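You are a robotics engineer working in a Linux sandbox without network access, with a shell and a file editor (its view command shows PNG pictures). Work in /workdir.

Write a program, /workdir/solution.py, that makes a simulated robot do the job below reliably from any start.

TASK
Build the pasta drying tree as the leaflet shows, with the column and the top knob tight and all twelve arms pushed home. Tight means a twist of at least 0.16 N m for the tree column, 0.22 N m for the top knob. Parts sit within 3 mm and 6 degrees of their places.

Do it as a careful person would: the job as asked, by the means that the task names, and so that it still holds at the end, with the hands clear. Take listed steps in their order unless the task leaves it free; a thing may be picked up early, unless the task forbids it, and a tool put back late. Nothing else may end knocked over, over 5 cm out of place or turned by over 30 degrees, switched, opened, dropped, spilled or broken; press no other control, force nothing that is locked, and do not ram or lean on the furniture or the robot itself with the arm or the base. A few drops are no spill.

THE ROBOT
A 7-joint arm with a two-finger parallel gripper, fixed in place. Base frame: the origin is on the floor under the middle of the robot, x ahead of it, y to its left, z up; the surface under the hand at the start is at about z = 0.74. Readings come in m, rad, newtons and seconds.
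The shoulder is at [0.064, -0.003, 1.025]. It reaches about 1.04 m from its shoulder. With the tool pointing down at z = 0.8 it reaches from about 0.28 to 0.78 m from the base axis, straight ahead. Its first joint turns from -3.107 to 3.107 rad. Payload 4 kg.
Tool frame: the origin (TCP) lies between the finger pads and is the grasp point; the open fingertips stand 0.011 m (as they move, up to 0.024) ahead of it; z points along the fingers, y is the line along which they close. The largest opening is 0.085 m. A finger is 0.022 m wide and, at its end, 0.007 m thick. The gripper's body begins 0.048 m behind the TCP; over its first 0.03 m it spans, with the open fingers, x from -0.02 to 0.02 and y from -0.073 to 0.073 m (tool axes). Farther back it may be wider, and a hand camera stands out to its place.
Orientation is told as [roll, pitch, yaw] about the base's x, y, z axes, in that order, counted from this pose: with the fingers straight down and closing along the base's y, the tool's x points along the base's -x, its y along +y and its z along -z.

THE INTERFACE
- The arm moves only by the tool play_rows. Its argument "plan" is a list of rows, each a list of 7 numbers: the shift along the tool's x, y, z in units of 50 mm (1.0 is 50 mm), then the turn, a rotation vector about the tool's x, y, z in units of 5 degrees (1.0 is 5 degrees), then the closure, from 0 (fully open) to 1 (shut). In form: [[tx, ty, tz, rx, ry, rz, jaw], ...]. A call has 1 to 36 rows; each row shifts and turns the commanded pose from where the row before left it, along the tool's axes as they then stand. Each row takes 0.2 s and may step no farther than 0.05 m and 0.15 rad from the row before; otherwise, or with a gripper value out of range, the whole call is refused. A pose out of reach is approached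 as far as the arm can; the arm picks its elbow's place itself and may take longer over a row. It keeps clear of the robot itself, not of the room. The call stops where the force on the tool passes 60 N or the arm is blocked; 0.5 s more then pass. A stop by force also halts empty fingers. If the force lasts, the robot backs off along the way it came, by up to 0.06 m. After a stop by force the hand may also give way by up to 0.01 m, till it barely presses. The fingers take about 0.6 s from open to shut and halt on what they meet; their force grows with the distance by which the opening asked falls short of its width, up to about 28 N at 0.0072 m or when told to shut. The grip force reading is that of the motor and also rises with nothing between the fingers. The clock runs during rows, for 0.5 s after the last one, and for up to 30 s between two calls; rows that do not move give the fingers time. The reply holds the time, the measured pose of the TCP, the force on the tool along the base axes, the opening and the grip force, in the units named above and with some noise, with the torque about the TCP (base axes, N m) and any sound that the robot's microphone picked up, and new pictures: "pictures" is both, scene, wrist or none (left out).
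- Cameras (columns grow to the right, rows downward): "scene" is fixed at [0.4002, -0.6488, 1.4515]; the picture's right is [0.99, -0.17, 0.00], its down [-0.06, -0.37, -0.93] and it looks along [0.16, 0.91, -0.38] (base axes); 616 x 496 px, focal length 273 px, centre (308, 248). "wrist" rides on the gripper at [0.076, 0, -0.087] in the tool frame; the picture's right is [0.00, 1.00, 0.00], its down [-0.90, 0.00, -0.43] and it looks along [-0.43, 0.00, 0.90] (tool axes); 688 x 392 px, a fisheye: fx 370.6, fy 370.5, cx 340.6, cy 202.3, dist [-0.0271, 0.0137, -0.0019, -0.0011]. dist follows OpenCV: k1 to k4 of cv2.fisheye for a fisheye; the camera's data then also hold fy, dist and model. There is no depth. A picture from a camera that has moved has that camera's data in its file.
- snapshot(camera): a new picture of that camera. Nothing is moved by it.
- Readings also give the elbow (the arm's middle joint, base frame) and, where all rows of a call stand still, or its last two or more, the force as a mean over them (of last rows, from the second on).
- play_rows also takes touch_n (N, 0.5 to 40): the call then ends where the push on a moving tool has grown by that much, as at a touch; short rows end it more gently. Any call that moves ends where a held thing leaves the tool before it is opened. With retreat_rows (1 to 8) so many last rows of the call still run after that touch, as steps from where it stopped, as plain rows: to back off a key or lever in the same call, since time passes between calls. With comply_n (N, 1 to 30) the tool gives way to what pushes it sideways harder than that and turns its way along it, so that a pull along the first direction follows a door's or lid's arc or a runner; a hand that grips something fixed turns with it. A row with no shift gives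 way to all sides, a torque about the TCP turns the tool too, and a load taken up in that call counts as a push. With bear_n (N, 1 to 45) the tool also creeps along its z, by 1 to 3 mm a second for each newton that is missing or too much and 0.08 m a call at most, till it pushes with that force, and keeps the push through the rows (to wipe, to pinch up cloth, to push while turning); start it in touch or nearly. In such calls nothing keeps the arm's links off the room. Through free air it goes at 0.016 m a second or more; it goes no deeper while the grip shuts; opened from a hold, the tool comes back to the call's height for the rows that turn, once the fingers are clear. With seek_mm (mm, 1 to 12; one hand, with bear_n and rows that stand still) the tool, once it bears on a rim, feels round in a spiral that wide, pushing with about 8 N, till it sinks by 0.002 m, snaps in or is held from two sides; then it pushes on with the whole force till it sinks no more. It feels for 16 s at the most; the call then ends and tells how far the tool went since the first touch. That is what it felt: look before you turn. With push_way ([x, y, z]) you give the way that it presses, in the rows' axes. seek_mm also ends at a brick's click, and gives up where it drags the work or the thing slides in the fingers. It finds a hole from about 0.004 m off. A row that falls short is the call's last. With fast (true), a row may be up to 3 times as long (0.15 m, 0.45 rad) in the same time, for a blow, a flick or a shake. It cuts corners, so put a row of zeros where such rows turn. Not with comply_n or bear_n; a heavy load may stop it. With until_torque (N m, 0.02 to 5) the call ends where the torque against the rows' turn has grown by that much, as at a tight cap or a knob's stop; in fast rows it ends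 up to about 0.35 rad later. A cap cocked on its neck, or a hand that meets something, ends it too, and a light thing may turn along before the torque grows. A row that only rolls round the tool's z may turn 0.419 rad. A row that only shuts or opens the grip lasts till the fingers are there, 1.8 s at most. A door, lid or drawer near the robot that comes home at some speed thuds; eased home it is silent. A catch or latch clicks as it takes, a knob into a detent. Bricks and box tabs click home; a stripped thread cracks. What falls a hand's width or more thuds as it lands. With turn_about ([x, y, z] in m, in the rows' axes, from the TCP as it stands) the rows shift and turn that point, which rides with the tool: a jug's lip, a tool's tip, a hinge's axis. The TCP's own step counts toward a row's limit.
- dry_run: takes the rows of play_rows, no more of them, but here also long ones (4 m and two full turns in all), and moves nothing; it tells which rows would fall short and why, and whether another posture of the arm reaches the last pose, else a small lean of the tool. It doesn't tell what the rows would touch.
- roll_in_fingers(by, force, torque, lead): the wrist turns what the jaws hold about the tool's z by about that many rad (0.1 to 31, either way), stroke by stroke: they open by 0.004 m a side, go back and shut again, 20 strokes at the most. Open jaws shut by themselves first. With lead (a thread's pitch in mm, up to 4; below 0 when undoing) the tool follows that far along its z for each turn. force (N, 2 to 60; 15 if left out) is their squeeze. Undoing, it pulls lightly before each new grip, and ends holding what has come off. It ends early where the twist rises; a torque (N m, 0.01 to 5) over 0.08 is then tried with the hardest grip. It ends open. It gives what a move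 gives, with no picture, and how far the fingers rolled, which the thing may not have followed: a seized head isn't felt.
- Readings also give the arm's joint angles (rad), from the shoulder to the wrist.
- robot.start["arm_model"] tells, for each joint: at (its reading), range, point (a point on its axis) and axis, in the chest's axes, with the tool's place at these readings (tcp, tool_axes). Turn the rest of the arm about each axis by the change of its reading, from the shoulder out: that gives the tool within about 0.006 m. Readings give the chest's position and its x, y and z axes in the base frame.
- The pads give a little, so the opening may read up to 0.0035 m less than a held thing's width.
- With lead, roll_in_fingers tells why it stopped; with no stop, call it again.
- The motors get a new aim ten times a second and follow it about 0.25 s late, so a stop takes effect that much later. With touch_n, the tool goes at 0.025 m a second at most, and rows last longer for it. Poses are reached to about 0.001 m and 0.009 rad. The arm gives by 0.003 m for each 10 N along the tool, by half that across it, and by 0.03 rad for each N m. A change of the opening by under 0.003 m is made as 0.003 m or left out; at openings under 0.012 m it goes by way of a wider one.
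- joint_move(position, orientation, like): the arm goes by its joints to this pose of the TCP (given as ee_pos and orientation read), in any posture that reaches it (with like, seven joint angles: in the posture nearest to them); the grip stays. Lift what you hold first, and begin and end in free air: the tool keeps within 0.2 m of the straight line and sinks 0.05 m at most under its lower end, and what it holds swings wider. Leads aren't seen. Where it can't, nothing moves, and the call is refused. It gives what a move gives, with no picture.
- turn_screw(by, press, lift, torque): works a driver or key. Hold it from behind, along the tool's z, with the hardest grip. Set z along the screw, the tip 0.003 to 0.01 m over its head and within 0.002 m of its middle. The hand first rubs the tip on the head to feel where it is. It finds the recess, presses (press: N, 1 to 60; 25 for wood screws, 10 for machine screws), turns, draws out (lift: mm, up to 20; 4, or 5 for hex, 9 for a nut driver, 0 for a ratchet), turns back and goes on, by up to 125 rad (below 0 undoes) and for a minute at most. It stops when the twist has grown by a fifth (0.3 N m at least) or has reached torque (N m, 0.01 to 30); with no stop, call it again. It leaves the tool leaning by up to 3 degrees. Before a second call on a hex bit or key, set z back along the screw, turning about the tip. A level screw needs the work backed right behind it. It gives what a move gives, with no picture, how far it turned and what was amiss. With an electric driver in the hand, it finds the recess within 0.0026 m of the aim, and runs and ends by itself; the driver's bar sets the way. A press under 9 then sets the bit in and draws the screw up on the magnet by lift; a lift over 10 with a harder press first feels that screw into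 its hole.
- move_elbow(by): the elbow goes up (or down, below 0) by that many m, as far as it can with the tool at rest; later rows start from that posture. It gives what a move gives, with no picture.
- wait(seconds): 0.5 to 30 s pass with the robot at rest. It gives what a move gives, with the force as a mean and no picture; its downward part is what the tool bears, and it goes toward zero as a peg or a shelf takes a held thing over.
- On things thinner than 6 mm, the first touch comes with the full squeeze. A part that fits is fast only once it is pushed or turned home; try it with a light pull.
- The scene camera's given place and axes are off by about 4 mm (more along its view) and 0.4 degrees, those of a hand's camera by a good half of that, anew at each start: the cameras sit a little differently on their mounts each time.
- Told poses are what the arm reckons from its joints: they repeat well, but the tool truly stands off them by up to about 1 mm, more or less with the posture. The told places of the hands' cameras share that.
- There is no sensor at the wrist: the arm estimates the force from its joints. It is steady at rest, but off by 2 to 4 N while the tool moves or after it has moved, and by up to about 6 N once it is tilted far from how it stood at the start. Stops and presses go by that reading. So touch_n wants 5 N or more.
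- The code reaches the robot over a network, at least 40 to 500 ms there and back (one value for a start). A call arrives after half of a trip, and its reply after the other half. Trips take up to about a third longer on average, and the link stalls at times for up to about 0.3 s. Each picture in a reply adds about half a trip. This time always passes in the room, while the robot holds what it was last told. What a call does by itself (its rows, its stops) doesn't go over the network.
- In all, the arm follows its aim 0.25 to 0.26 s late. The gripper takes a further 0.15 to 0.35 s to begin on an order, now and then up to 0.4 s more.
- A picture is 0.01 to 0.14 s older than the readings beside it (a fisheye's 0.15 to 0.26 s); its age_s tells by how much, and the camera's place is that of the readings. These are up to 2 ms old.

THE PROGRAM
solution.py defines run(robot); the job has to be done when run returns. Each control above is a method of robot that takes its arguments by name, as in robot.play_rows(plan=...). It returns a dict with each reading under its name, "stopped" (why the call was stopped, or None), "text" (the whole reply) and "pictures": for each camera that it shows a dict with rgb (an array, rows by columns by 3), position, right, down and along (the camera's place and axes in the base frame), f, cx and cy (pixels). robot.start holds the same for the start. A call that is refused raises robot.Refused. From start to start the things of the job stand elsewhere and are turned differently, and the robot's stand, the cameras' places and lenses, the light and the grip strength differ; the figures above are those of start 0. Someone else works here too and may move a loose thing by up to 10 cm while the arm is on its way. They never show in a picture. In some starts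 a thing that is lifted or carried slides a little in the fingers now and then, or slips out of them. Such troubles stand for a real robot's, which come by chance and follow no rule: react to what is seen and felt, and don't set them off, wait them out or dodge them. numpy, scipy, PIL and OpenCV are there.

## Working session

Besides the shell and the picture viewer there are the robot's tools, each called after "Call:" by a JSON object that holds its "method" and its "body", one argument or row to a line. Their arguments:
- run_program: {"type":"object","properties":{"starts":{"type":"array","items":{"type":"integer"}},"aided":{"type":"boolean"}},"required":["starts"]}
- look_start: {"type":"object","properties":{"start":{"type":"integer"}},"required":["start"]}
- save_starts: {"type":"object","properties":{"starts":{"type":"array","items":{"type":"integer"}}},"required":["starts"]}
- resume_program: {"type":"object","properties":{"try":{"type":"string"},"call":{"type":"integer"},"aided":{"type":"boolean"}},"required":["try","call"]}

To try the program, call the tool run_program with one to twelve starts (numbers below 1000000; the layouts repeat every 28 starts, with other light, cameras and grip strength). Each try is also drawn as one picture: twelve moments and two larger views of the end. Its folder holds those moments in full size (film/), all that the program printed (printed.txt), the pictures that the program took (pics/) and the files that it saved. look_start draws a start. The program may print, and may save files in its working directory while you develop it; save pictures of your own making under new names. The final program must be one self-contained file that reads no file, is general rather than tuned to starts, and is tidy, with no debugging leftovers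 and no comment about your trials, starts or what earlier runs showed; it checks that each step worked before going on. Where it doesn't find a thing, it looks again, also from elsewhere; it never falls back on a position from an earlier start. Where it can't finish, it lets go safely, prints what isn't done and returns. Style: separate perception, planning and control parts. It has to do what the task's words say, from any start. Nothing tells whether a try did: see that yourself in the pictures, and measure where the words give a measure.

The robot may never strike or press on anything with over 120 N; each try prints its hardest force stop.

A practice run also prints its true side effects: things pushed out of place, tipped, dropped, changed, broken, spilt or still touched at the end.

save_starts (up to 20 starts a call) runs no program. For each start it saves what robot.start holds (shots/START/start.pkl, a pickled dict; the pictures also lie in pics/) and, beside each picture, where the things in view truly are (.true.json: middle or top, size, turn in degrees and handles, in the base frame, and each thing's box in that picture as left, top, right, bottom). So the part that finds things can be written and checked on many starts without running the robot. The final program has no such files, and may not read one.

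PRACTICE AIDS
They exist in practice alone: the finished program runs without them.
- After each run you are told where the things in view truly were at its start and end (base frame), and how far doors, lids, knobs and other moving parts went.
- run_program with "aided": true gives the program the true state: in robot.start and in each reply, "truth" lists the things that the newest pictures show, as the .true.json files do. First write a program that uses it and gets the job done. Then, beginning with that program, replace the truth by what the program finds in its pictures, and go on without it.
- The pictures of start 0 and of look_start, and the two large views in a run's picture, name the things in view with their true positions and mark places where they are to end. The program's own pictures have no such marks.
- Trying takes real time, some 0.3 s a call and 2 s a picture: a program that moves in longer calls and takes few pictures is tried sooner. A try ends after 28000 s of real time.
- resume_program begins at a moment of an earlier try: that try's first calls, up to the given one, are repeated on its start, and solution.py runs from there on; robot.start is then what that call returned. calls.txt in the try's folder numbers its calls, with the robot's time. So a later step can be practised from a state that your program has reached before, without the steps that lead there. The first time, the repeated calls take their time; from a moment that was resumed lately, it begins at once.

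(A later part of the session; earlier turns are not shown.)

```bash
cd /workdir && cat src/00*.py src/10*.py
```

```text
"""Builds the pasta drying tree of the leaflet.

Order of the leaflet: column on the marble base; three times a hub and a spacer, each hub
turned 30 degrees further anticlockwise; the top knob; four arms per hub, from the bottom up.

Parts of this file: dimensions, geometry, perception, planning, control, the job.
All lengths are in metres, angles in radians, and places in the robot's base frame.
"""
import contextlib
import copy
import functools
import itertools
from dataclasses import dataclass, field, replace

import cv2
import numpy as np
from scipy import ndimage
from scipy.spatial.transform import Rotation

# ======================================================================================
# Dimensions
# ======================================================================================


@dataclass(frozen=True)
class Kind:
    """A kind of part. All are round about their own z axis, which starts at their foot."""
    name: str
    colour: str
    profile: tuple          # (height, radius) along the outline of the coloured portion
    blocks: tuple           # (from, to, radius) of the cylinders that enclose the whole part
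    grip_width: float = 0.0
    reversible: bool = False

    @property
    def length(self):
        return self.blocks[-1][1]

    @property
    def radius(self):
        return max(block[2] for block in self.blocks)


BASE = Kind("base", "white", ((0.021, 0.085), (0.024, 0.082)), ((0, 0.024, 0.085), (0.024, 0.038, 0.005)))
COLUMN = Kind("column", "wood",
              ((0, 0.026), (0.008, 0.026), (0.022, 0.015), (0.108, 0.015), (0.116, 0.02), (0.12, 0.02)),
              ((0, 0.02, 0.026), (0.02, 0.11, 0.015), (0.11, 0.12, 0.02), (0.12, 0.28, 0.004)), 0.030)
ROD = Kind("rod", "usable", ((0, 0.004), (0.16, 0.004)), ((0, 0.16, 0.004),), 0.008)
HUB = Kind("hub", "brown", ((0, 0.028), (0.028, 0.028)), ((0, 0.028, 0.028),), 0.056, True)
SPACER = Kind("spacer", "wood", ((0, 0.014), (0.02, 0.014)), ((0, 0.02, 0.014),), 0.028, True)
KNOB = Kind("knob", "green",
            ((0, 0.012), (0.008, 0.012), (0.012, 0.0154), (0.018, 0.0175), (0.024, 0.0175), (0.030, 0.0154),
             (0.035, 0.011), (0.039, 0.003)), ((0, 0.039, 0.018),), 0.034)
ARM = Kind("arm", "wood", ((0, 0.0045), (0.0015, 0.006), (0.1585, 0.006), (0.16, 0.0045)),
           ((0, 0.16, 0.006),), 0.012, True)

KIT = {COLUMN: 1, HUB: 3, SPACER: 3, KNOB: 1, ARM: 12}

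TABLE_Z = 0.74
BASE_HEIGHT, STUD_HEIGHT, SHOULDER_HEIGHT = 0.024, 0.014, 0.12
HOLE_RADIUS, HOLE_BOTTOM = 0.0066, 0.010
KNOB_CENTRE, THREAD_PITCH, FREE_DROP = 0.021, 0.00125, 0.0085
HUB_STAGGER, ARM_DROOP = np.radians(30), np.radians(3.5)
COLUMN_TORQUE, KNOB_TORQUE = 0.16, 0.22
RACK_LENGTH, RACK_WIDTH, RACK_HEIGHT, RACK_FLOOR, RAIL_OFFSET = 0.26, 0.12, 0.022, 0.006, 0.052
LEAFLET_WIDTH, LEAFLET_HEIGHT, LEAFLET_LEAN = 0.42, 0.30, 0.33

MAX_OPENING, PAD_WIDTH = 0.0853, 0.022
CAMERA_PLACE = np.array([0.076, 0.0, -0.087])

UP = np.array([0.0, 0.0, 1.0])
TOOL_DOWN = np.diag([-1.0, 1.0, -1.0])
FELL_SHORT = "it fell short"


class Trouble(Exception):
    """A step did not work; the message says what was seen or felt."""


class NoWay(Trouble):
    """A pose cannot be reached."""


# ======================================================================================
# Geometry
# ======================================================================================

def unit(v):
    v = np.asarray(v, float)
    return v / np.maximum(np.linalg.norm(v, axis=-1, keepdims=True), 1e-12)


def dot(a, b):
    return np.sum(a * b, axis=-1)


def ramp(x, low, high):
    """0 up to low and 1 from high on; high may be the smaller one."""
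    return np.clip((x - low) / (high - low), 0, 1)


def wrap(angle, period=2 * np.pi):
    return (np.asarray(angle) + period / 2) % period - period / 2


def heading(angle):
    """Level unit vector(s) at this angle from the x axis."""
    angle = np.asarray(angle, float)
    return np.stack([np.cos(angle), np.sin(angle), np.zeros_like(angle)], -1)


def bearing(v):
    return np.arctan2(v[..., 1], v[..., 0])


def at_height(point, z):
    return np.array([point[0], point[1], z], float)


def level_distance(a, b):
    return np.hypot(a[..., 0] - b[..., 0], a[..., 1] - b[..., 1])


def about(axis, angle):
    """Rotation matrix, or stack of them, about the coordinate axis 0, 1 or 2."""
    angle = np.asarray(angle, float)
    i, j = (axis + 1) % 3, (axis + 2) % 3
    m = np.zeros(angle.shape + (3, 3))
    m[..., axis, axis] = 1.0
    m[..., i, i] = m[..., j, j] = np.cos(angle)
    m[..., j, i] = np.sin(angle)
    m[..., i, j] = -np.sin(angle)
    return m


def turn_matrix(rotvec):
    return Rotation.from_rotvec(rotvec).as_matrix()


def turn_vector(matrix):
    return Rotation.from_matrix(matrix).as_rotvec()


def axes_along(direction):
    """Axes whose z is this direction and whose y is level."""
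    return about(2, bearing(direction)) @ about(1, np.arccos(np.clip(unit(direction)[2], -1, 1)))


def tool_axes(camera_side, lean=0.0):
    """Axes of the downward tool with the hand camera towards the bearing camera_side.

    A positive lean moves the wrist to the camera's side.
    """
    return about(2, camera_side) @ about(1, lean) @ about(0, np.pi)


@dataclass
class Pose:
    """A place and axes (columns); both may be stacks."""
    p: np.ndarray
    R: np.ndarray

    def __matmul__(self, other):
        return Pose(self.p + (self.R @ other.p[..., None])[..., 0], self.R @ other.R)

    def __getitem__(self, index):
        return Pose(self.p[index], self.R[index])

    def inverse(self):
        back = np.swapaxes(self.R, -1, -2)
        return Pose(-(back @ self.p[..., None])[..., 0], back)

    @property
    def axis(self):
        return self.R[..., 2]

    def world(self, local):
        return self.p + np.asarray(local) @ self.R.T

    def local(self, point):
        return (np.asarray(point) - self.p) @ self.R

    def shifted(self, by):
        return Pose(self.p + by, self.R)

    def advanced(self, distance):
        """Shifted along its own z."""
        return self.shifted(distance * self.axis)

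    def turned(self, centre, rotvec):
        m = turn_matrix(rotvec)
        return Pose(centre + m @ (self.p - centre), m @ self.R)

    def towards(self, other, fraction):
        step = turn_vector(other.R @ self.R.T)
        return Pose(self.p + fraction * (other.p - self.p), turn_matrix(fraction * step) @ self.R)

    def gap(self, other):
        return (float(np.linalg.norm(other.p - self.p)),
                float(np.linalg.norm(turn_vector(other.R @ self.R.T))))


def upright(place, yaw=0.0):
    return Pose(np.asarray(place, float), about(2, yaw))


def spin(angle):
    """The pure turn(s) about z."""
    return Pose(np.zeros(np.shape(angle) + (3,)), about(2, angle))


def stack(poses):
    return Pose(np.array([s.p for s in poses]), np.array([s.R for s in poses]))


def holding(local, point, R):
    """The pose with axes R that brings its point local to point."""
    return Pose(np.asarray(point) - R @ np.asarray(local), R)


def cylinder_distance(local, low, high, radius):
    radial = np.hypot(local[..., 0], local[..., 1]) - radius
    axial = np.abs(local[..., 2] - (low + high) / 2) - (high - low) / 2
    return np.hypot(np.maximum(radial, 0), np.maximum(axial, 0)) + np.minimum(np.maximum(radial, axial), 0)


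@dataclass(eq=False)
class Part:
    """A part with the pose of its foot; support is the share of its outline that was seen."""
    kind: Kind
    pose: Pose
    support: float = 0.0

    @property
    def middle(self):
        return self.pose.advanced(self.kind.length / 2).p

    @property
    def standing(self):
        return self.pose.axis[2] > 0.9

    def reversed(self):
        return self.pose @ Pose(self.kind.length * UP, about(0, np.pi))

    def distance(self, pts):
        local = self.pose.local(pts)
        return np.min([cylinder_distance(local, *block) for block in self.kind.blocks], axis=0)

    def hulls(self):
        """Sets of points whose convex hulls enclose the part."""
        round_ = heading(np.linspace(0, 2 * np.pi, 12, endpoint=False))
        return [self.pose.world(np.vstack([(radius + 0.003) * round_ + z * UP for z in np.linspace(low, high, 4)]))
                for low, high, radius in self.kind.blocks]

    def spheres(self):
        """Rows of (x, y, z, radius) that enclose the part."""
        rows = []
        for low, high, radius in self.kind.blocks:
            inset = min(radius, high - low) / 2
            heights = np.linspace(low + inset, high - inset, int((high - low) / max(radius, 0.008) / 1.5) + 1)
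            rows += [(*self.pose.advanced(z).p, radius) for z in heights]
        return np.array(rows)


def stacked(parts):
    """One part with the outline of these parts, which stand one on the other."""
    foot = parts[0].pose.p
    profile = [(z + part.pose.p[2] - foot[2], radius) for part in parts for z, radius in part.kind.profile]
    profile = tuple((z + 1e-5 * i, radius) for i, (z, radius) in enumerate(profile))
    return Part(Kind("tree", "timber", profile, ((0, profile[-1][0], HUB.radius),)), upright(foot))


@dataclass(eq=False)
class Box:
    pose: Pose
    half: np.ndarray

    def distance(self, pts):
        d = np.abs(self.pose.local(pts)) - self.half
        return np.linalg.norm(np.maximum(d, 0), axis=-1) + np.minimum(d.max(-1), 0)

    def hulls(self):
        return [self.pose.world(self.half * list(itertools.product(np.linspace(-1, 1, 5), repeat=3)))]

    def covers(self, pts, margin=0.0):
        """Whether the points lie over or under this upright box, widened by the margin."""
        return np.all(np.abs(self.pose.local(pts)[..., :2]) < self.half[:2] + margin, axis=-1)


@dataclass(eq=False)
class Wall:
    """Everything behind a plane."""
    point: np.ndarray
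    normal: np.ndarray

    def distance(self, pts):
        return (pts - self.point) @ self.normal


def fingertip_reach(opening):
    """How far the fingertips stand ahead of the TCP; the fingers swing on 57.5 mm links."""
    return float(np.sqrt(0.0575 ** 2 - (opening / 2 - 0.0057) ** 2)) - 0.033
```

```bash
cd /workdir && cat src/20*.py
```

```text
# ======================================================================================
# Perception: pictures and colours
# ======================================================================================

def tints(rgb):
    """Yellowness and redness as logarithms of channel ratios, and the brightness."""
    logs = np.log(rgb + 4.0)
    return logs[..., 1] - logs[..., 2], logs[..., 0] - logs[..., 1], rgb.mean(-1)


class HandCamera:
    """What holds for all pictures of the hand camera: its mounting error and its colour cast."""

    def __init__(self):
        self.mount = upright(np.zeros(3))
        self.table_tint = None

    def learn_tint(self, pictures):
        """Takes the colour of the table, the bluest large thing in view, as the reference."""
        pixels = np.vstack([cv2.blur(p["rgb"], (3, 3))[::3, ::3].reshape(-1, 3) for p in pictures])
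        yellow, red, light = tints(pixels[pixels.max(1) < 250].astype(np.float32))
        warmth = np.where(light > 85, yellow + red, np.nan)
        table = warmth < np.nanpercentile(warmth, 12) + 0.09
        self.table_tint = float(np.median(yellow[table])), float(np.median(red[table]))


class View:
    """A picture of the hand camera, with the maps of its colours."""

    def __init__(self, camera, picture, opening):
        self.camera, self.picture = camera, picture
        self.told = Pose(np.array(picture["position"], float),
                         np.array([picture[name] for name in ("right", "down", "along")], float).T)
        self.focal = picture["f"]
        self.rgb = cv2.GaussianBlur(picture["rgb"].astype(np.float32), (0, 0), 0.6)
        self.maps = self.classify()
        self.maps["usable"] = self.beside_fingers(opening)

    @property
    def pose(self):
        return self.told @ self.camera.mount

    def classify(self):
        yellow, red, light = tints(self.rgb)
        yellow, red = yellow - self.camera.table_tint[0], red - self.camera.table_tint[1]
        warm, green, shade = yellow + red, (yellow - red) / 2, ramp(light, 75, 45)
        wood = ramp(yellow, 0.2, 0.3) * ramp(red, 0.52, 0.46) * ramp(red, 0.0, 0.08) * ramp(light, 40, 60)
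        brown = ramp(red + 0.2 * shade, 0.38, 0.48) * ramp(yellow + 0.1 * shade, 0.18, 0.28) * ramp(light, 190, 160)
        return {
            "table": ramp(warm, 0.17, 0.11) * ramp(green, 0.055, 0.035) * ramp(light, 50, 70),
            "white": ramp(warm, 0.10, 0.16) * ramp(yellow, 0.30, 0.22) * ramp(light, 120, 160),
            "wood": wood,
            "lit wood": wood * light,
            "brown": brown,
            "timber": np.maximum(wood, brown),
            "green": ramp(red, -0.05, -0.13) * ramp(yellow, 0.08, 0.16),
            "light": light,
            "rgb": self.rgb,
            "look": np.dstack([yellow, red, 0.35 * np.log(light + 20)]),
        }

    def beside_fingers(self, opening):
        """1 for the pixels that the fingers and their links do not hide."""
        mask = np.ones(self.rgb.shape[:2], np.float32)
        tip, inner = fingertip_reach(opening), opening / 2
        axes = about(1, -0.445) @ about(2, np.pi / 2)
        camera = Pose(CAMERA_PLACE, axes) @ self.camera.mount
        pad = (0.012, (-0.0015, 0.009), (0.001, -0.04))
        back = (0.012, (0.0, 0.015), (-0.017, -0.04))
        joint = (0.02, (0.001, 0.017), (-0.037, -0.06))
        link = (0.02, (0.001, 0.033), (-0.047, -0.06))
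        knuckle = (0.02, (0.001, 0.05), (-0.057, -0.066))
        for side, (depth, across, along) in itertools.product((-1, 1), (pad, back, joint, link, knuckle)):
            corners = np.array(list(itertools.product((-depth, 0, depth), across, along))) + (0, inner, tip)
            pixels = self.pixels(camera.local(corners * (1, side, 1)))
            cv2.fillConvexPoly(mask, cv2.convexHull(np.round(pixels).astype(np.int32)), 0.0)
        mask[[0, -1]] = mask[:, [0, -1]] = 0
        return mask

    def without(self, shapes):
        """This view with the pixels that the shapes take up marked as unusable."""
        other, mask = copy.copy(self), self.maps["usable"].copy()
        for points in itertools.chain(*(shape.hulls() for shape in shapes)):
            cv2.fillConvexPoly(mask, cv2.convexHull(np.round(self.project(points)).astype(np.int32)), 0.0)
        other.maps = {**self.maps, "usable": mask}
        return other

    def pixels(self, local):
        """Where points in the camera's axes show in the fisheye picture."""
        p = self.picture
        off = np.maximum(np.hypot(local[..., 0], local[..., 1]), 1e-9)
        angle = np.minimum(np.arctan2(off, local[..., 2]), 1.4)
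        scale = angle * np.polyval([*p["dist"][::-1], 1.0], angle ** 2) / off
        return np.stack([p["cx"] + p["f"] * scale * local[..., 0], p["cy"] + p["fy"] * scale * local[..., 1]], -1)

    def project(self, pts):
        return self.pixels(self.pose.local(pts)).astype(np.float32)

    def read(self, name, pixels):
        """A map's values at a two-dimensional array of pixels; 0 outside the picture."""
        return cv2.remap(self.maps[name], pixels, None, cv2.INTER_LINEAR)

    def shows(self, pts):
        return self.read("usable", self.project(np.reshape(pts, (1, -1, 3))))[0] > 0.99


# ======================================================================================
# Perception: fitting the outlines of parts
# ======================================================================================

def silhouette(kind, eye):
    """Points on the outline of a part seen from eye, and the outward directions; in its frame."""
    profile = np.array([(kind.profile[0][0], 0), *kind.profile, (kind.profile[-1][0], 0)])
    steps = np.diff(profile, axis=0)
    faces = unit(np.c_[steps[:, 0], -steps[:, 1]])
    round_ = heading(np.linspace(0, 2 * np.pi, max(28, int(kind.radius / 0.0007)), endpoint=False))
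    points, outward = [], []
    for (height, radius), before, after in zip(profile[1:-1], faces, faces[1:]):
        rim = radius * round_ + height * UP
        one, two = (face[0] * round_ + face[1] * UP for face in (before, after))
        across = unit(np.cross(np.cross(UP, round_), eye - rim))
        on_edge = dot(one, eye - rim) * dot(two, eye - rim) < 0
        points.append(rim[on_edge])
        outward.append((across * np.sign(dot(across, one + two))[:, None])[on_edge])
    for start, step, (out, up) in zip(profile[1:-2], steps[1:-1], faces[1:-1]):
        count = int(np.hypot(*step) / max(0.002, kind.length / 70))
        height, radius = (start + np.outer((np.arange(count) + 0.5) / max(count, 1), step)).T
        cosine = (radius - up / out * (eye[2] - height)) / max(np.hypot(eye[0], eye[1]), 1e-6)
        real = np.abs(cosine) < 1
        for side in (-1, 1):
            radial = heading(bearing(eye) + side * np.arccos(cosine[real]))
            points.append(radius[real, None] * radial + height[real, None] * UP)
            outward.append(out * radial + up * UP)
    points, outward = np.vstack(points), np.vstack(outward)
    free = ~ray_meets(kind, eye, points + 0.0007 * outward)
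    return points[free], outward[free]


def ray_meets(kind, eye, through):
    """Whether the rays from eye through these points meet the part; in its frame."""
    heights, radii = np.array(kind.profile).T
    ray = through - eye
    nearest = -(ray[:, :2] @ eye[:2]) / np.maximum(dot(ray[:, :2], ray[:, :2]), 1e-12)
    rise = np.where(np.abs(ray[:, 2:]) < 1e-9, 1e-9, ray[:, 2:])
    probes = eye + np.c_[nearest, (heights - eye[2]) / rise][..., None] * ray[:, None]
    within = np.abs(probes[..., 2] - (heights[0] + heights[-1]) / 2) <= np.ptp(heights) / 2 + 1e-6
    return np.any(within & (np.hypot(probes[..., 0], probes[..., 1]) < np.interp(probes[..., 2], heights, radii)), 1)


@dataclass
class Edges:
    """Outline points of a part in one view, and how many pixels further out an edge was found."""
    view: View
    points: np.ndarray
    outward: np.ndarray
    offset: np.ndarray
    strength: np.ndarray

    @property
    def pixel_size(self):
        return np.linalg.norm(self.points - self.view.pose.p, axis=1) / self.view.focal


def find_edges(part, view, window):
    """Looks for the part's edge within window of where its outline should be; None if out of view."""
    eye = view.pose.p
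    points, outward = silhouette(part.kind, part.pose.local(eye))
    points, outward = part.pose.world(points), outward @ part.pose.R.T
    shown = view.shows(points) if len(points) else []
    if np.sum(shown) < 8:
        return None
    points, outward = points[shown], outward[shown]
    size = np.linalg.norm(points - eye, axis=1) / view.focal
    reach = max(2.5, window / np.median(size))
    steps = np.arange(-np.ceil(reach) - 3, np.ceil(reach) + 3.1, 0.5)
    pixels = view.project(points[:, None] + steps[:, None] * (size[:, None] * outward)[:, None])
    look, rgb, own, usable = (view.read(name, pixels) for name in ("look", "rgb", part.kind.colour, "usable"))
    change, slope = (np.linalg.norm(values[:, 7:-3] - values[:, 3:-7], axis=-1) for values in (look, rgb))
    inside = np.maximum(own[:, :-10], own[:, 2:-8])
    response = change * inside * (1 - 0.5 * own[:, 10:]) * (usable[:, :-10] * usable[:, 10:] > 0.99)
    steps = steps[5:-5]
    best = np.clip(np.argmax(response * np.exp(-0.6 * (steps / reach) ** 2), 1), 1, len(steps) - 2)
    rows, near = np.arange(len(points))[:, None], np.clip(best[:, None] + np.arange(-4, 5), 0, len(steps) - 1)
    peak = slope[rows, near]
    peak = np.maximum(peak - 0.6 * peak.max(1, keepdims=True), 1e-9)
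    offset = dot(peak, steps[near]) / peak.sum(1)
    return Edges(view, points, outward, offset, ramp(response[rows[:, 0], best], 0.015, 0.06))


def support(part, views):
    """The share of the outline that lies on edges; for an arm, of each of its stretches as well."""
    found = [edges for view in views if (edges := find_edges(part, view, 0)) is not None]
    if not found:
        return 0.0
    hits = np.concatenate([e.strength * ramp(np.abs(e.offset) - 0.0004 / e.pixel_size, 1.6, 0.9) for e in found])
    if part.kind is not ARM:
        return float(hits.mean())
    stretch = np.digitize(part.pose.local(np.vstack([e.points for e in found]))[:, 2], (0.001, 0.03, 0.13, 0.159))
    worst = min(hits[stretch == i].mean() for i in np.unique(stretch))
    return float(min(hits.mean(), 0.25 + worst))


def freedom(shifts=(), turns=()):
    """The ways in which a fit may move a thing: columns of (shift, turn), each one deviation long."""
    return np.array([[*s, 0, 0, 0] for s in shifts] + [[0, 0, 0, *t] for t in turns], float).reshape(-1, 6).T


def sliding(deviation):
    return freedom(deviation * np.eye(3)[:2])


def floating(part, shift, tilt):
    return freedom(np.diag(np.broadcast_to(shift, 3)), np.broadcast_to(tilt, 2)[:, None] * part.pose.R.T[:2])


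class OutlineFit:
    """Moves parts, and on request the camera's mount, until their outlines lie on edges."""

    MOUNT_FREEDOM = freedom(np.diag((0.002, 0.002, 0.006)), 0.004 * np.eye(3))
    EDGE_NOISE, INDEPENDENT_POINTS = 0.5, 12

    def __init__(self, parts, freedoms, views, calibrate=False):
        self.parts, self.views, self.camera = parts, views, views[0].camera
        self.freedoms = list(freedoms) + [self.MOUNT_FREEDOM if calibrate else freedom()]
        ends = np.cumsum([0] + [f.shape[1] for f in self.freedoms])
        self.slots = [slice(a, b) for a, b in zip(ends, ends[1:])]
        self.moved = np.zeros(ends[-1] + len(parts))
        self.swell = ends[-1]

    def run(self, window):
        for scale in (1, 0.7, 0.4, 0.2, 0, 0):
            found = [(i, edges) for i, part in enumerate(self.parts) for view in self.views
                     if (edges := find_edges(part, view, scale * window)) is not None]
            if not found:
                break
            self.apply(self.solve(found, scale * window))
        for part in self.parts:
            part.support = support(part, self.views)

    def solve(self, found, window):
        """The robust least-squares step, in deviations, towards the edges."""
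        rows, offsets, weights, spreads = [], [], [], []
        for i, edges in found:
            eye, count = edges.view.pose, len(edges.points)
            slope = edges.outward / edges.pixel_size[:, None]
            row = np.zeros((count, len(self.moved)))
            row[:, self.slots[i]] = np.c_[slope, np.cross(edges.points - self.parts[i].middle, slope)] @ self.freedoms[i]
            row[:, self.slots[-1]] = -np.c_[slope @ eye.R, np.cross(edges.points - eye.p, slope) @ eye.R] @ self.freedoms[-1]
            row[:, self.swell + i] = self.EDGE_NOISE
            rows.append(row)
            offsets.append(edges.offset - self.EDGE_NOISE * self.moved[self.swell + i])
            weights.append(edges.strength * min(1, self.INDEPENDENT_POINTS / count) / self.EDGE_NOISE ** 2)
            spreads.append(np.maximum(0.8, 0.4 * window / edges.pixel_size))
        rows, offsets, weights, spreads = map(np.concatenate, (rows, offsets, weights, spreads))
        step = np.zeros(len(self.moved))
        for slack in (3, 2, 1, 1, 1):
            weighted = rows.T * (weights / (1 + ((offsets - rows @ step) / (slack * spreads)) ** 2) ** 2)
            step = np.linalg.solve(weighted @ rows + np.eye(len(step)), weighted @ offsets - self.moved)
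        return step

    def apply(self, step):
        self.moved += step
        twists = [f @ step[slot] for f, slot in zip(self.freedoms, self.slots)]
        for part, twist in zip(self.parts, twists):
            part.pose = part.pose.turned(part.middle, twist[3:]).shifted(twist[:3])
        self.camera.mount = self.camera.mount @ Pose(twists[-1][:3], turn_matrix(twists[-1][3:]))


def fitted(part, ways, views, window):
    """A copy of the part, fitted to the views."""
    part = replace(part)
    OutlineFit([part], [ways], views).run(window)
    return part


def anywhere(deviation):
    return freedom(np.diag((deviation, deviation, 0.5 * deviation)))


def sighted(part, views, least, trust=0.9):
    """The level shift of an upright part that the views show, or None if none shows it near its place.

    A view from the side is only believed across its line of sight.
    """
    weights, pulls = [], []
    for view in views:
        found = fitted(part, anywhere(0.003), [view], 0.006)
        shift, sight = found.pose.p - part.pose.p, unit(part.middle - view.pose.p)
        trace("   sighted", part.kind.name, found.support, np.array([shift @ unit(np.cross(UP, sight)), shift @ sight, shift[2]]) * 1e3)
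        if found.support >= least and np.linalg.norm(shift) < 0.008:
            across = unit(np.cross(UP, sight))
            onward = np.cross(across, UP)
            weights.append(np.outer(across, across) + sight[2] ** 8 * np.outer(onward, onward))
            pulls.append(weights[-1] @ (shift - sight * shift[2] / min(sight[2], -0.5)))
    return np.linalg.solve(sum(weights) + (1 / trust - 1) * np.eye(3), sum(pulls)) if weights else None


def in_fingers(part, tool, slide, pivot):
    """The ways in which a held part can slide and pivot between the pads, and sit aside with them."""
    side, across, forward = tool.R.T
    turns = np.array([pivot * across, 0.005 * np.cross(across, part.pose.axis)])
    lever = part.middle - tool.advanced(0.015).p
    return np.c_[freedom([0.001 * across, slide * side, slide * forward]), np.c_[np.cross(turns, lever), turns].T]


def hole_contrast(hub, view, angles, rise=0.0, width=0.3):
    """How much darker it is just inside than just outside the rims of holes at these angles round a hub.

    Also returns how well the view shows each of these places.
    """
    around, rings = np.linspace(0, 2 * np.pi, 24, endpoint=False), []
    for radius in HOLE_RADIUS * np.array([1 - width, 1 + width]):
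        side = HUB.radius * heading(angles[:, None] + np.arcsin(radius * np.cos(around) / HUB.radius))
        pixels = view.project(hub.pose.world(side + (HUB.length / 2 + rise + radius * np.sin(around))[:, None] * UP))
        rings.append((np.log(view.read("light", pixels) + 6), view.read("usable", pixels) > 0.99))
    shown = rings[0][1] & rings[1][1]
    contrast = (np.clip(rings[1][0] - rings[0][0], -0.6, 0.6) * shown).sum(1) / (shown.sum(1) + 1e-9)
    facing = dot(heading(angles), unit(hub.pose.local(view.pose.p) - HUB.radius * heading(angles)))
    return contrast, ramp(facing, 0.15, 0.8) * ramp(shown.mean(1), 0.6, 1.0)


def summit(score):
    """Weights that pick out the top of a score."""
    return np.maximum(score - 0.8 * score.max(), 1e-12)


def hole_yaw(hub, views):
    """The turn about the hub's axis that brings its x onto a side hole, and the holes' contrast."""
    angles = np.radians(np.arange(0, 360, 0.5))
    total, weight = np.zeros(len(angles)), np.zeros(len(angles))
    for view in views:
        seen_there = fitted(hub, anywhere(0.0015), [view], 0.003)
        contrast, seen = hole_contrast(seen_there, view, angles, width=0.15)
        total, weight = total + seen * contrast, weight + seen
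    contrast = total.reshape(4, -1).sum(0) / (weight.reshape(4, -1).sum(0) + 0.2)
    return float(np.angle(summit(contrast) @ np.exp(4j * angles[:len(contrast)])) / 4), float(contrast.max())


def hole_offset(hub, way, view):
    """By what turn round the hub and what rise the hole that faces this way is off its place, or None."""
    turns, rises = np.radians(np.arange(-12, 12.1, 0.5)), np.arange(-0.004, 0.0041, 0.0004)
    angles = bearing(way @ hub.pose.R) + turns
    contrast, seen = np.array([hole_contrast(hub, view, angles, rise, 0.12) for rise in rises]).transpose(1, 0, 2)
    best = np.unravel_index(np.argmax(contrast * (seen > 0)), contrast.shape)
    trace("   hole", contrast[best], seen[best], np.degrees(turns[best[1]]), rises[best[0]] * 1e3)
    if contrast[best] < 0.2 or seen[best] < 0.4:
        return None
    weights = summit(contrast * (seen > 0))
    return np.average(turns, weights=weights.sum(0)), np.average(rises, weights=weights.sum(1))
```

```bash
cd /workdir && cat src/30*.py src/40*.py
```

```text
# ======================================================================================
# Perception: finding things on the table
# ======================================================================================

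class TopView:
    """The colour maps of several views, laid on level grids over an upright box."""

    def __init__(self, views, area, cell):
        self.views, self.area, self.cell = views, area, cell
        xs, ys = (np.arange(-half, half, cell) for half in area.half[:2])
        self.places = area.pose.world(np.stack([*np.meshgrid(xs, ys), np.zeros((len(ys), len(xs)))], -1))
        self.lookups = {}

    def lookup(self, z):
        """For each view: its pixel for each cell, whether it shows it, and from how far aside."""
        if z not in self.lookups:
            pts = np.dstack([self.places[..., :2], np.full(self.places.shape[:2], z)])
            self.lookups[z] = []
            for view in self.views:
                pixels, eye = view.project(pts), view.pose.p
                shown = view.read("usable", pixels) > 0.99
                self.lookups[z].append((pixels, shown, (level_distance(pts, eye) / (eye[2] - z)).astype(np.float32)))
        return self.lookups[z]

    def layer(self, name, z, spread=0.3):
        """A map at height z; a small spread prefers the views that look straight down."""
        total, weight = 0.0, 1e-9
        for view, (pixels, shown, aside) in zip(self.views, self.lookup(z)):
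            share = shown * (aside < 1.8) / (1 + (aside / spread) ** 4)
            total, weight = total + share * view.read(name, pixels), weight + share
        return (total / weight).astype(np.float32)

    def cells(self, length):
        return max(1, int(round(length / self.cell)))

    def ring_mean(self, layer, inner, outer):
        steps = np.arange(-self.cells(outer), self.cells(outer) + 1) * self.cell
        radius = np.hypot(*np.meshgrid(steps, steps))
        kernel = ((radius >= inner) & (radius <= outer)).astype(np.float32)
        return cv2.filter2D(layer, -1, kernel / kernel.sum())

    def box_mean(self, layer, length, width, along=0.0, across=0.0):
        """Means over boxes whose length runs along the rows, so far off each cell."""
        mean = cv2.blur(layer, (self.cells(length) | 1, self.cells(width) | 1))
        return np.roll(mean, (-round(across / self.cell), -round(along / self.cell)), (0, 1))

    def best_turn(self, layer, measure, turns):
        """For each cell the best score of measure over the turns, and the bearing of that turn."""
        size = layer.shape[::-1]
        best, best_turn = np.full(layer.shape, -9, np.float32), np.zeros(layer.shape)
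        for turn in turns:
            canvas = np.abs(about(2, turn)[:2, :2]) @ size + self.cells(0.06)
            warp = cv2.getRotationMatrix2D((size[0] / 2, size[1] / 2), np.degrees(turn), 1)
            warp[:, 2] += (canvas - size) / 2
            score = measure(cv2.warpAffine(layer, warp, tuple(canvas.astype(int))))
            score = cv2.warpAffine(score, warp, size, flags=cv2.INTER_LINEAR | cv2.WARP_INVERSE_MAP)
            best_turn[score > best] = turn
            best = np.maximum(best, score)
        return best, best_turn + bearing(self.area.pose.R[:, 0])

    def peaks(self, score, least, apart):
        """Cells of the local maxima, best first."""
        top = (score >= least) & (score == ndimage.maximum_filter(score, self.cells(2 * apart) | 1))
        chosen = []
        for cell in sorted(zip(*np.nonzero(top)), key=lambda c: -score[c]):
            if all(level_distance(self.places[cell], self.places[other]) > apart for other in chosen):
                chosen.append(cell)
        return chosen


def table_points(views, shoulder):
    """The places round the robot at which the views show bare table."""
    top = TopView(views, Box(upright(at_height(shoulder, TABLE_Z)), np.array([1.2, 1.2, 0])), 0.006)
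    bare = ndimage.binary_opening(top.layer("table", TABLE_Z) > 0.5, iterations=2)
    return top.places[bare]


def find_table(views, shoulder):
    """The table top as a flat box whose x points away from the robot."""
    pts = table_points(views, shoulder) - at_height(shoulder, TABLE_Z)
    if len(pts) < 3000:
        raise Trouble("the table was not found")
    bins = np.arange(-1.5, 1.5, 0.006)

    def counts(angle):
        return ndimage.gaussian_filter1d(np.histogram(pts @ heading(angle), bins)[0].astype(float), 1)

    angles = bearing(pts.mean(0)) + np.radians(np.arange(-45, 45, 0.5))
    yaw = max(angles, key=lambda angle: np.diff(counts(angle)).max())
    spans = [bins[:-1][c > 0.25 * c.max()][[0, -1]] + (0, 0.006) for c in (counts(yaw), counts(yaw + np.pi / 2))]
    frame = upright(at_height(shoulder, TABLE_Z), yaw)
    return Box(upright(frame.world([*np.mean(spans, 1), 0]), yaw), np.array([*np.ptp(spans, axis=1) / 2, 0]))


def find_leaflet(views, table):
    """The leaning board as a thin box whose x points away from its printed face, or None."""
    top = TopView(views, table, 0.004)

    def bottom_edge(white):
        behind = top.box_mean(white, 0.02, LEAFLET_WIDTH - 0.02, along=0.012)
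        before = top.box_mean(white, 0.012, LEAFLET_WIDTH - 0.02, along=-0.008)
        beside = sum(top.box_mean(white, 0.012, 0.03, 0.008, side * (LEAFLET_WIDTH / 2 + 0.02)) for side in (-1, 1))
        return behind - before - 0.1 * beside

    score, yaw = top.best_turn(top.layer("white", TABLE_Z + 0.003), bottom_edge, np.radians(np.arange(-60, 61, 1.5)))
    for cell in top.peaks(score, 0.4, 0.2):
        foot = Pose(top.places[cell], about(2, yaw[cell]) @ about(1, LEAFLET_LEAN))
        return Box(foot.advanced(LEAFLET_HEIGHT / 2), np.array([0.004, LEAFLET_WIDTH / 2 + 0.01, LEAFLET_HEIGHT / 2 + 0.005]))
    return None


def find_racks(views, table):
    """The footprints of the racks as flat boxes whose x runs along the rails."""
    top = TopView(views, table, 0.003)

    def filled(wood):
        sides = sum(top.box_mean(wood, RACK_LENGTH, 0.015, across=s * (RACK_WIDTH / 2 + 0.008)) for s in (-1, 1))
        ends = sum(top.box_mean(wood, 0.015, RACK_WIDTH, along=s * (RACK_LENGTH / 2 + 0.008)) for s in (-1, 1))
        return top.box_mean(wood, RACK_LENGTH, RACK_WIDTH) - 0.08 * (sides + ends)

    score, yaw = top.best_turn(top.layer("wood", TABLE_Z + 0.012), filled, np.radians(np.arange(0, 180, 1.5)))
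    return [Box(upright(top.places[cell], yaw[cell]), np.array([RACK_LENGTH / 2, RACK_WIDTH / 2, 0]))
            for cell in top.peaks(score, 0.65, 0.14)]


class Finder:
    """Finds the parts that stand or lie on the table in some views."""

    def __init__(self, views, scene):
        self.views, self.scene = [view.without(scene.screens()) for view in views], scene
        self.top = TopView(self.views, Box(scene.table.pose, scene.table.half + 0.04), 0.002)
        self.on_table = scene.table.covers(self.top.places)
        self.off_racks = np.ones_like(self.on_table)
        for rack in scene.racks:
            self.off_racks &= ~rack.covers(self.top.places, 0.005)

    def near_views(self, point):
        """The few views that show the point from nearest by."""
        showing = [view for view in self.views if view.shows(point)[0]]
        return sorted(showing, key=lambda view: np.linalg.norm(view.pose.p - point))[:3]

    def confirmed(self, guesses, ways, least):
        """The guesses that fit edges, best first, without those that lie over or under a better one."""
        parts = [fitted(guess, ways(guess), views, 0.006) for guess in guesses
                 if (views := self.near_views(guess.middle))]
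        kept = []
        for part in sorted(parts, key=lambda p: -p.support):
            core = part.pose.world(np.outer(np.linspace(0.2, 0.8, 5) * part.kind.length, UP))
            gaps = [np.median(k.distance(np.c_[core[:, :2], np.full(5, k.middle[2])])) for k in kept]
            if part.support >= least and min(gaps, default=1) > 0.003:
                kept.append(part)
        return kept

    def standing(self, kind, least=0.6):
        top = self.top
        if kind is COLUMN:
            wood = np.mean([top.layer("wood", TABLE_Z + z, 1.5) for z in (0.01, 0.06, 0.11)], 0)
            score = top.ring_mean(wood, 0, 0.012) * self.off_racks - 0.3 * top.ring_mean(wood, 0.035, 0.05)
        else:
            layer = top.layer(kind.colour, TABLE_Z + 0.7 * kind.profile[-1][0])
            score = top.ring_mean(layer, 0.006, 0.9 * kind.radius) - top.ring_mean(layer, kind.radius + 0.005, kind.radius + 0.011)
        cells = top.peaks(score * self.on_table, 0.45, kind.radius)[:8]
        guesses = [Part(kind, upright(at_height(top.places[cell], TABLE_Z))) for cell in cells]
        return self.confirmed(guesses, lambda _: sliding(0.006), least)

    def arms(self):
        top, guesses = self.top, []

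        def bar(lit):
            centre = top.box_mean(lit, 0.006, 0.006)
            flanks = np.maximum(np.roll(lit, top.cells(0.008), 0), np.roll(lit, -top.cells(0.008), 0))
            ridge = ramp((centre - top.box_mean(flanks, 0.006, 0.002)) / (centre + 30), 0.0, 0.14).astype(np.float32)
            beyond = sum(top.box_mean(ridge, 0.01, 0.002, along=s * (ARM.length / 2 + 0.008)) for s in (-1, 1))
            return top.box_mean(ridge, ARM.length - 0.004, 0.002) - 0.08 * beyond

        for height, where in ((ARM.radius, self.on_table), (RACK_HEIGHT, ~self.off_racks)):
            score, yaw = top.best_turn(top.layer("lit wood", TABLE_Z + height), bar, np.radians(np.arange(0, 180, 3)))
            for cell in top.peaks(score * where, 0.45, 0.009)[:40]:
                guesses += self.resting(top.places[cell], yaw[cell])
        arms = self.confirmed([arm for arm in guesses if not self.is_rail(arm)],
                              lambda arm: floating(arm, (0.006, 0.006, 0.003), 0.04), 0.4)
        return [arm for arm in arms if not self.is_rail(arm) and arm.middle[2] > TABLE_Z]

    def resting(self, middle, yaw):
        """Guesses of how an arm seen at this place rests: on the table, on a rack, or across its edge."""
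        ends = middle + np.outer((-1, 1), ARM.length / 2 * heading(yaw))
        spots = np.linspace(*ends, 9)
        raised = np.any([rack.covers(spots, 0.008) for rack in self.scene.racks] + [self.scene.on_base(spots)], 0)
        low, plate, high = ARM.radius, ARM.radius + RACK_FLOOR, RACK_HEIGHT
        heights = [(low, low)]
        if raised[:4].any() and raised[5:].any():
            heights = [(high, high), (plate, plate), (plate, high + 0.006), (high + 0.006, plate)]
        elif raised.any():
            heights += [(low, h)[::1 if raised[5:].any() else -1] for h in (plate, high + 0.004, high + 0.016)]
        pairs = [ends * (1, 1, 0) + np.outer(TABLE_Z + np.array(pair), UP) for pair in heights]
        return [Part(ARM, Pose(one, axes_along(other - one))) for one, other in pairs]

    def is_rail(self, arm):
        for rack in self.scene.racks:
            ends = rack.pose.local([arm.pose.p, arm.reversed().p])
            if np.all(np.abs(np.abs(ends[:, 1]) - RAIL_OFFSET) < 0.01) and ends[0, 1] * ends[1, 1] > 0 \
                    and abs(ends[:, 0].mean()) < RACK_LENGTH / 2 + 0.02:
                return True
        return False


@dataclass
class Scene:
    """All that is known about the room: the fixed things, the tree so far and the loose parts."""
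    shoulder: np.ndarray
    table: Box
    leaflet: Box
    racks: list
    base: Part = None
    mounted: list = field(default_factory=list)
    loose: list = field(default_factory=list)

    def of_kind(self, kind):
        return [part for part in self.loose if part.kind is kind]

    def built(self, *kinds):
        return [part for part in self.mounted if part.kind in kinds]

    def on_base(self, pts):
        return level_distance(pts, self.base.pose.p) < BASE.radius if self.base else np.zeros(len(pts), bool)

    def on_axis(self, z):
        return at_height(self.base.pose.p, z)

    def move_tree(self, shift, turn=0.0):
        centre = self.base.pose.p
        for part in [self.base] + self.mounted:
            part.pose = part.pose.turned(centre, turn * UP).shifted(at_height(shift, 0))

    def screens(self):
        """The tall things, which hide the table behind them."""
        return self.mounted + ([self.leaflet] if self.leaflet else [])

    def grounds(self):
        """What parts lie on; fingers may come very near to it."""
        floors = [Box(rack.pose, rack.half + RACK_FLOOR * UP) for rack in self.racks]
        return [Wall(TABLE_Z * UP, UP)] + floors

    def fixtures(self):
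        """The robot's body, the leaflet, and the walls that may stand past the table's ends and far edge."""
        pose, half = self.table.pose, self.table.half
        walls = [Wall(pose.world(half * way), -pose.R @ way) for way in np.array([(1, 0, 0), (0, 1, 0), (0, -1, 0)])]
        robot = Box(upright(at_height(self.shoulder, TABLE_Z)), np.array([0.05, 0.05, 0.34]))
        return walls + [robot] + ([self.leaflet] if self.leaflet else [])

    def uprights(self, *without):
        """All obstacles but the grounds and the parts named."""
        rails = [Box(rack.pose @ upright((0, side * RAIL_OFFSET, 0)), np.array([RACK_LENGTH / 2, 0.007, RACK_HEIGHT]))
                 for rack in self.racks for side in (-1, 1)]
        parts = [part for part in [self.base] + self.mounted + self.loose if part and part not in without]
        return self.fixtures() + rails + parts

    def obstacles(self, *without):
        return self.grounds() + self.uprights(*without)


# ======================================================================================
# Planning: kinematics, clearances, paths
# ======================================================================================

def finger_spheres(opening):
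    """Rows of (x, y, z, radius) in the tool frame that fill the two finger pads."""
    tip, inner = fingertip_reach(opening), opening / 2
    one = [(x, inner + 0.0035, tip - s, 0.0035)
           for s in (0.0035, 0.010, 0.017, 0.024, 0.031) for x in (-0.0078, 0.0, 0.0078)]
    one += [(x, inner + 0.008, tip - s, 0.005) for s in (0.020, 0.030) for x in (-0.005, 0.005)]
    return np.array(one + [(x, -y, z, r) for x, y, z, r in one])


def body_spheres(opening):
    """The same for the finger links, the gripper's body, the cameras and the wrist."""
    tip, inner = fingertip_reach(opening), opening / 2
    one = [(x, inner + 0.008, tip - 0.045, 0.009) for x in (-0.011, 0.011)]
    one += [(x, inner + 0.023, tip - 0.051, 0.009) for x in (-0.006, 0.006)]
    one += [(0, 0.027, -0.066, 0.02), (0, 0.044 + inner / 4, -0.066, 0.02), (0.06, 0.025, -0.14, 0.025)]
    middle = [(0, 0, -0.068, 0.02), (-0.044, 0, -0.088, 0.016), (-0.044, 0, -0.106, 0.016),
              (0.080, 0, -0.094, 0.024), (0.05, 0, -0.11, 0.014), (0, 0, -0.31, 0.055)]
    middle += [(0, 0, -z, 0.04) for z in (0.115, 0.145, 0.18, 0.22, 0.26)]
    return np.array(one + [(x, -y, z, r) for x, y, z, r in one] + middle)


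def hand_spheres(opening):
    return np.vstack([finger_spheres(opening), body_spheres(opening)])


def carried(poses, spheres):
    return poses.p[..., None, :] + spheres[:, :3] @ np.swapaxes(poses.R, -1, -2)


def clearance(pts, radii, obstacles):
    """For each set of spheres the smallest gap to the obstacles; gaps over 5 cm are not told apart."""
    gap = np.full(len(pts), 0.05)
    centres = pts.mean(1)
    spans = (np.linalg.norm(pts - centres[:, None], axis=-1) + radii).max(1)
    for shape in obstacles:
        near = shape.distance(centres) - spans < gap
        if near.any():
            gap[near] = np.minimum(gap[near], (shape.distance(pts[near]) - radii).min(-1))
    return gap


class Kinematics:
    """The arm with its elbow up: a posture is joints 1, 2, 4, 5, 6 and 7."""

    LOW = np.array([-2.9, -0.6, 0.16, -2.4, 0.35, -2.95])
    HIGH = np.array([2.9, 1.7, 2.47, 2.4, 2.0, 2.95])
    LINK_RADIUS = 0.055

    def __init__(self, start):
        model = start["arm_model"]
        point = np.array(model["point"])
        chest, axes = np.array(start["chest position"]), np.array(start["chest axes"])
        self.shoulder = chest + np.array([point[0, 0], point[0, 1], point[1, 2]]) @ axes
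        self.upper = np.linalg.norm(point[3] - point[1])
        self.fore = np.linalg.norm(point[5] - point[3])
        self.hand = np.linalg.norm(np.array(model["tcp"]) - point[5])

    def inverse(self, poses):
        d = poses.p - self.hand * poses.R[..., 2] - self.shoulder
        out = np.hypot(d[..., 0], d[..., 1])
        bend = (out ** 2 + d[..., 2] ** 2 - self.upper ** 2 - self.fore ** 2) / (2 * self.upper * self.fore)
        q1, q4 = bearing(d), np.arccos(np.clip(bend, -1, 1))
        q2 = np.arctan2(out, d[..., 2]) - np.arctan2(self.fore * np.sin(q4), self.upper + self.fore * np.cos(q4))
        m = np.swapaxes(about(2, q1) @ about(1, q2 + q4), -1, -2) @ poses.R @ about(2, np.pi)
        q5 = -np.arctan2(m[..., 1, 2], m[..., 0, 2])
        q6 = np.arccos(np.clip(m[..., 2, 2], -1, 1))
        q7 = -np.arctan2(m[..., 2, 1], -m[..., 2, 0])
        return np.stack([q1, q2, q4, q5, q6, q7], -1)

    def forward(self, q):
        """Elbow, wrist and tool pose."""
        upper = about(2, q[..., 0]) @ about(1, q[..., 1])
        fore = upper @ about(1, q[..., 2])
        R = fore @ about(2, -q[..., 3]) @ about(1, q[..., 4]) @ about(2, np.pi - q[..., 5])
        elbow = self.shoulder + self.upper * upper[..., 2]
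        wrist = elbow + self.fore * fore[..., 2]
        return elbow, wrist, Pose(wrist + self.hand * R[..., 2], R)

    def margin(self, q):
        """How far the posture is from the nearest end of a joint's working range."""
        return np.minimum(q - self.LOW, self.HIGH - q).min(-1)

    def link_clearance(self, q, obstacles):
        elbow, wrist, _ = self.forward(q)
        pts = [elbow + t * (wrist - elbow) for t in (0, 0.17, 0.33, 0.5, 0.67, 0.83)]
        pts += [elbow + t * (self.shoulder - elbow) for t in (0.15, 0.3, 0.45)]
        return clearance(np.stack(pts, -2), self.LINK_RADIUS, obstacles)

    def gaps(self, q, spheres, obstacles):
        """The least room between the arm with these spheres on its tool, the obstacles and itself."""
        elbow, _, poses = self.forward(q)
        pts, upper = carried(poses, spheres), (elbow - self.shoulder)[:, None]
        along = np.clip(dot(pts - self.shoulder, upper) / self.upper ** 2, 0, 1)
        own = np.linalg.norm(pts - self.shoulder - along[..., None] * upper, axis=-1) - spheres[:, 3] - self.LINK_RADIUS
        return np.min([own.min(1), clearance(pts, spheres[:, 3], obstacles), self.link_clearance(q, obstacles)], 0)

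    def bearing_of(self, point):
        return bearing(np.asarray(point) - self.shoulder)

    def range_of(self, point):
        return level_distance(point, self.shoulder)


class RoadMap:
    """Finds a path between two postures that is straight in joint space from corner to corner."""

    MARGINS = ((0.02, 0.2), (0.008, 0.04))      # the room wanted, and how fast it has to grow from the ends
    EFFORT = np.array([1.6, 1.6, 1.2, 1.0, 1.0, 1.0])
    MAX_CHECKS = 500

    def __init__(self, kinematics, q_from, q_to, spheres, obstacles):
        self.kin, self.spheres, self.obstacles = kinematics, spheres, obstacles
        self.nodes = np.array([q_from, q_to])
        self.end_gaps = self.kin.gaps(self.nodes, spheres, obstacles)
        self.end_places = carried(self.kin.forward(self.nodes)[2], spheres[::8])
        self.edges = {}

    def legs(self):
        """Dense stacks of tool poses from corner to corner, or None."""
        chain = [0, 1]
        if not self.clear(0, 1, 0):
            self.nodes = np.vstack([self.nodes, self.candidates()])
            chain = self.search(0) or self.search(1)
        return chain and [self.kin.forward(self.between(a, b, 0.01))[2] for a, b in zip(chain, chain[1:])]

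    def candidates(self):
        """Postures beside both ends, and ones above the direct way that are drawn in or upright."""
        ends, found = self.nodes[:2], []
        poses = self.kin.forward(ends)[2]
        for way, distance in itertools.product(itertools.product((-1, 0, 1), (-1, 0, 1), (-1, 0)), (0.04, 0.11)):
            for rise in (0, distance):
                found.append(self.postures(poses.shifted(distance * poses.R @ unit(way) + rise * UP), ends))
        line = np.linspace(*ends, 5)
        poses = self.kin.forward(line)[2]
        righting = turn_matrix(unit(np.cross(poses.axis, -UP)) * np.arccos(np.clip(-poses.axis[:, 2:], -1, 1)))
        for rise, inward, R in itertools.product(
                (0.03, 0.08, 0.15, 0.23, 0.32, 0.42), (0.0, 0.08, 0.17, 0.28, -0.08), (poses.R, righting @ poses.R)):
            found.append(self.postures(Pose(poses.p + rise * UP - inward * heading(line[:, 0]), R), line))
        q = np.vstack(found)
        q = np.vstack([q, q + np.random.default_rng(0).normal(0, (0.25, 0.15, 0.15, 0.3, 0.3, 0.8), q.shape)])
        return q[self.kin.margin(q) >= 0]

    def postures(self, poses, like):
        q = self.kin.inverse(poses)
        q[:, 5] = np.clip(like[:, 5] + wrap(q[:, 5] - like[:, 5]), self.kin.LOW[5], self.kin.HIGH[5])
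        return q

    def free(self, q):
        """For each of the margins, which of the postures keep it."""
        places = carried(self.kin.forward(q)[2], self.spheres[::8])
        travel = np.linalg.norm(places[:, None] - self.end_places, axis=-1).mean(-1)
        gaps = self.kin.gaps(q, self.spheres, self.obstacles)
        return [gaps >= np.minimum(room, (self.end_gaps - 0.001 + growth * travel).min(1))
                for room, growth in self.MARGINS]

    def between(self, a, b, step):
        one, other = self.nodes[[a, b]]
        return np.linspace(one, other, int(np.abs(other - one).max() / step) + 2)

    def clear(self, a, b, tier):
        edge = min(a, b), max(a, b)
        if edge not in self.edges:
            self.edges[edge] = [free.all() for free in self.free(self.between(a, b, 0.035))]
        return self.edges[edge][tier]

    def search(self, tier):
        """Grows a tree of nodes from each end, short detours first, until the two meet."""
        cost = np.linalg.norm((self.nodes[:, None] - self.nodes) * self.EFFORT, axis=-1)
        free, trees = self.free(self.nodes)[tier], ({0: None}, {1: None})
        order = [node for node in np.argsort(cost[0] + cost[1]) if free[node] and node > 1]
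        limit = len(self.edges) + self.MAX_CHECKS
        for node in [1] + order[:30] + order[::7] + order:
            for end, tree in enumerate(trees):
                if node not in tree:
                    near = sorted(tree, key=lambda other: cost[node, other])[:2] + [end]
                    tree.update(itertools.islice(((node, other) for other in near if self.clear(node, other, tier)), 1))
            if node in trees[0] and node in trees[1]:
                return self.shortened(self.branch(trees[0], node)[::-1] + self.branch(trees[1], node)[1:], tier)
            if len(self.edges) > limit:
                break
        return None

    @staticmethod
    def branch(tree, node):
        chain = [node]
        while tree[chain[-1]] is not None:
            chain.append(tree[chain[-1]])
        return chain

    def shortened(self, chain, tier):
        kept = chain[:1]
        while kept[-1] != chain[-1]:
            kept.append(next(node for node in chain[::-1] if self.clear(kept[-1], node, tier)))
        return kept
```

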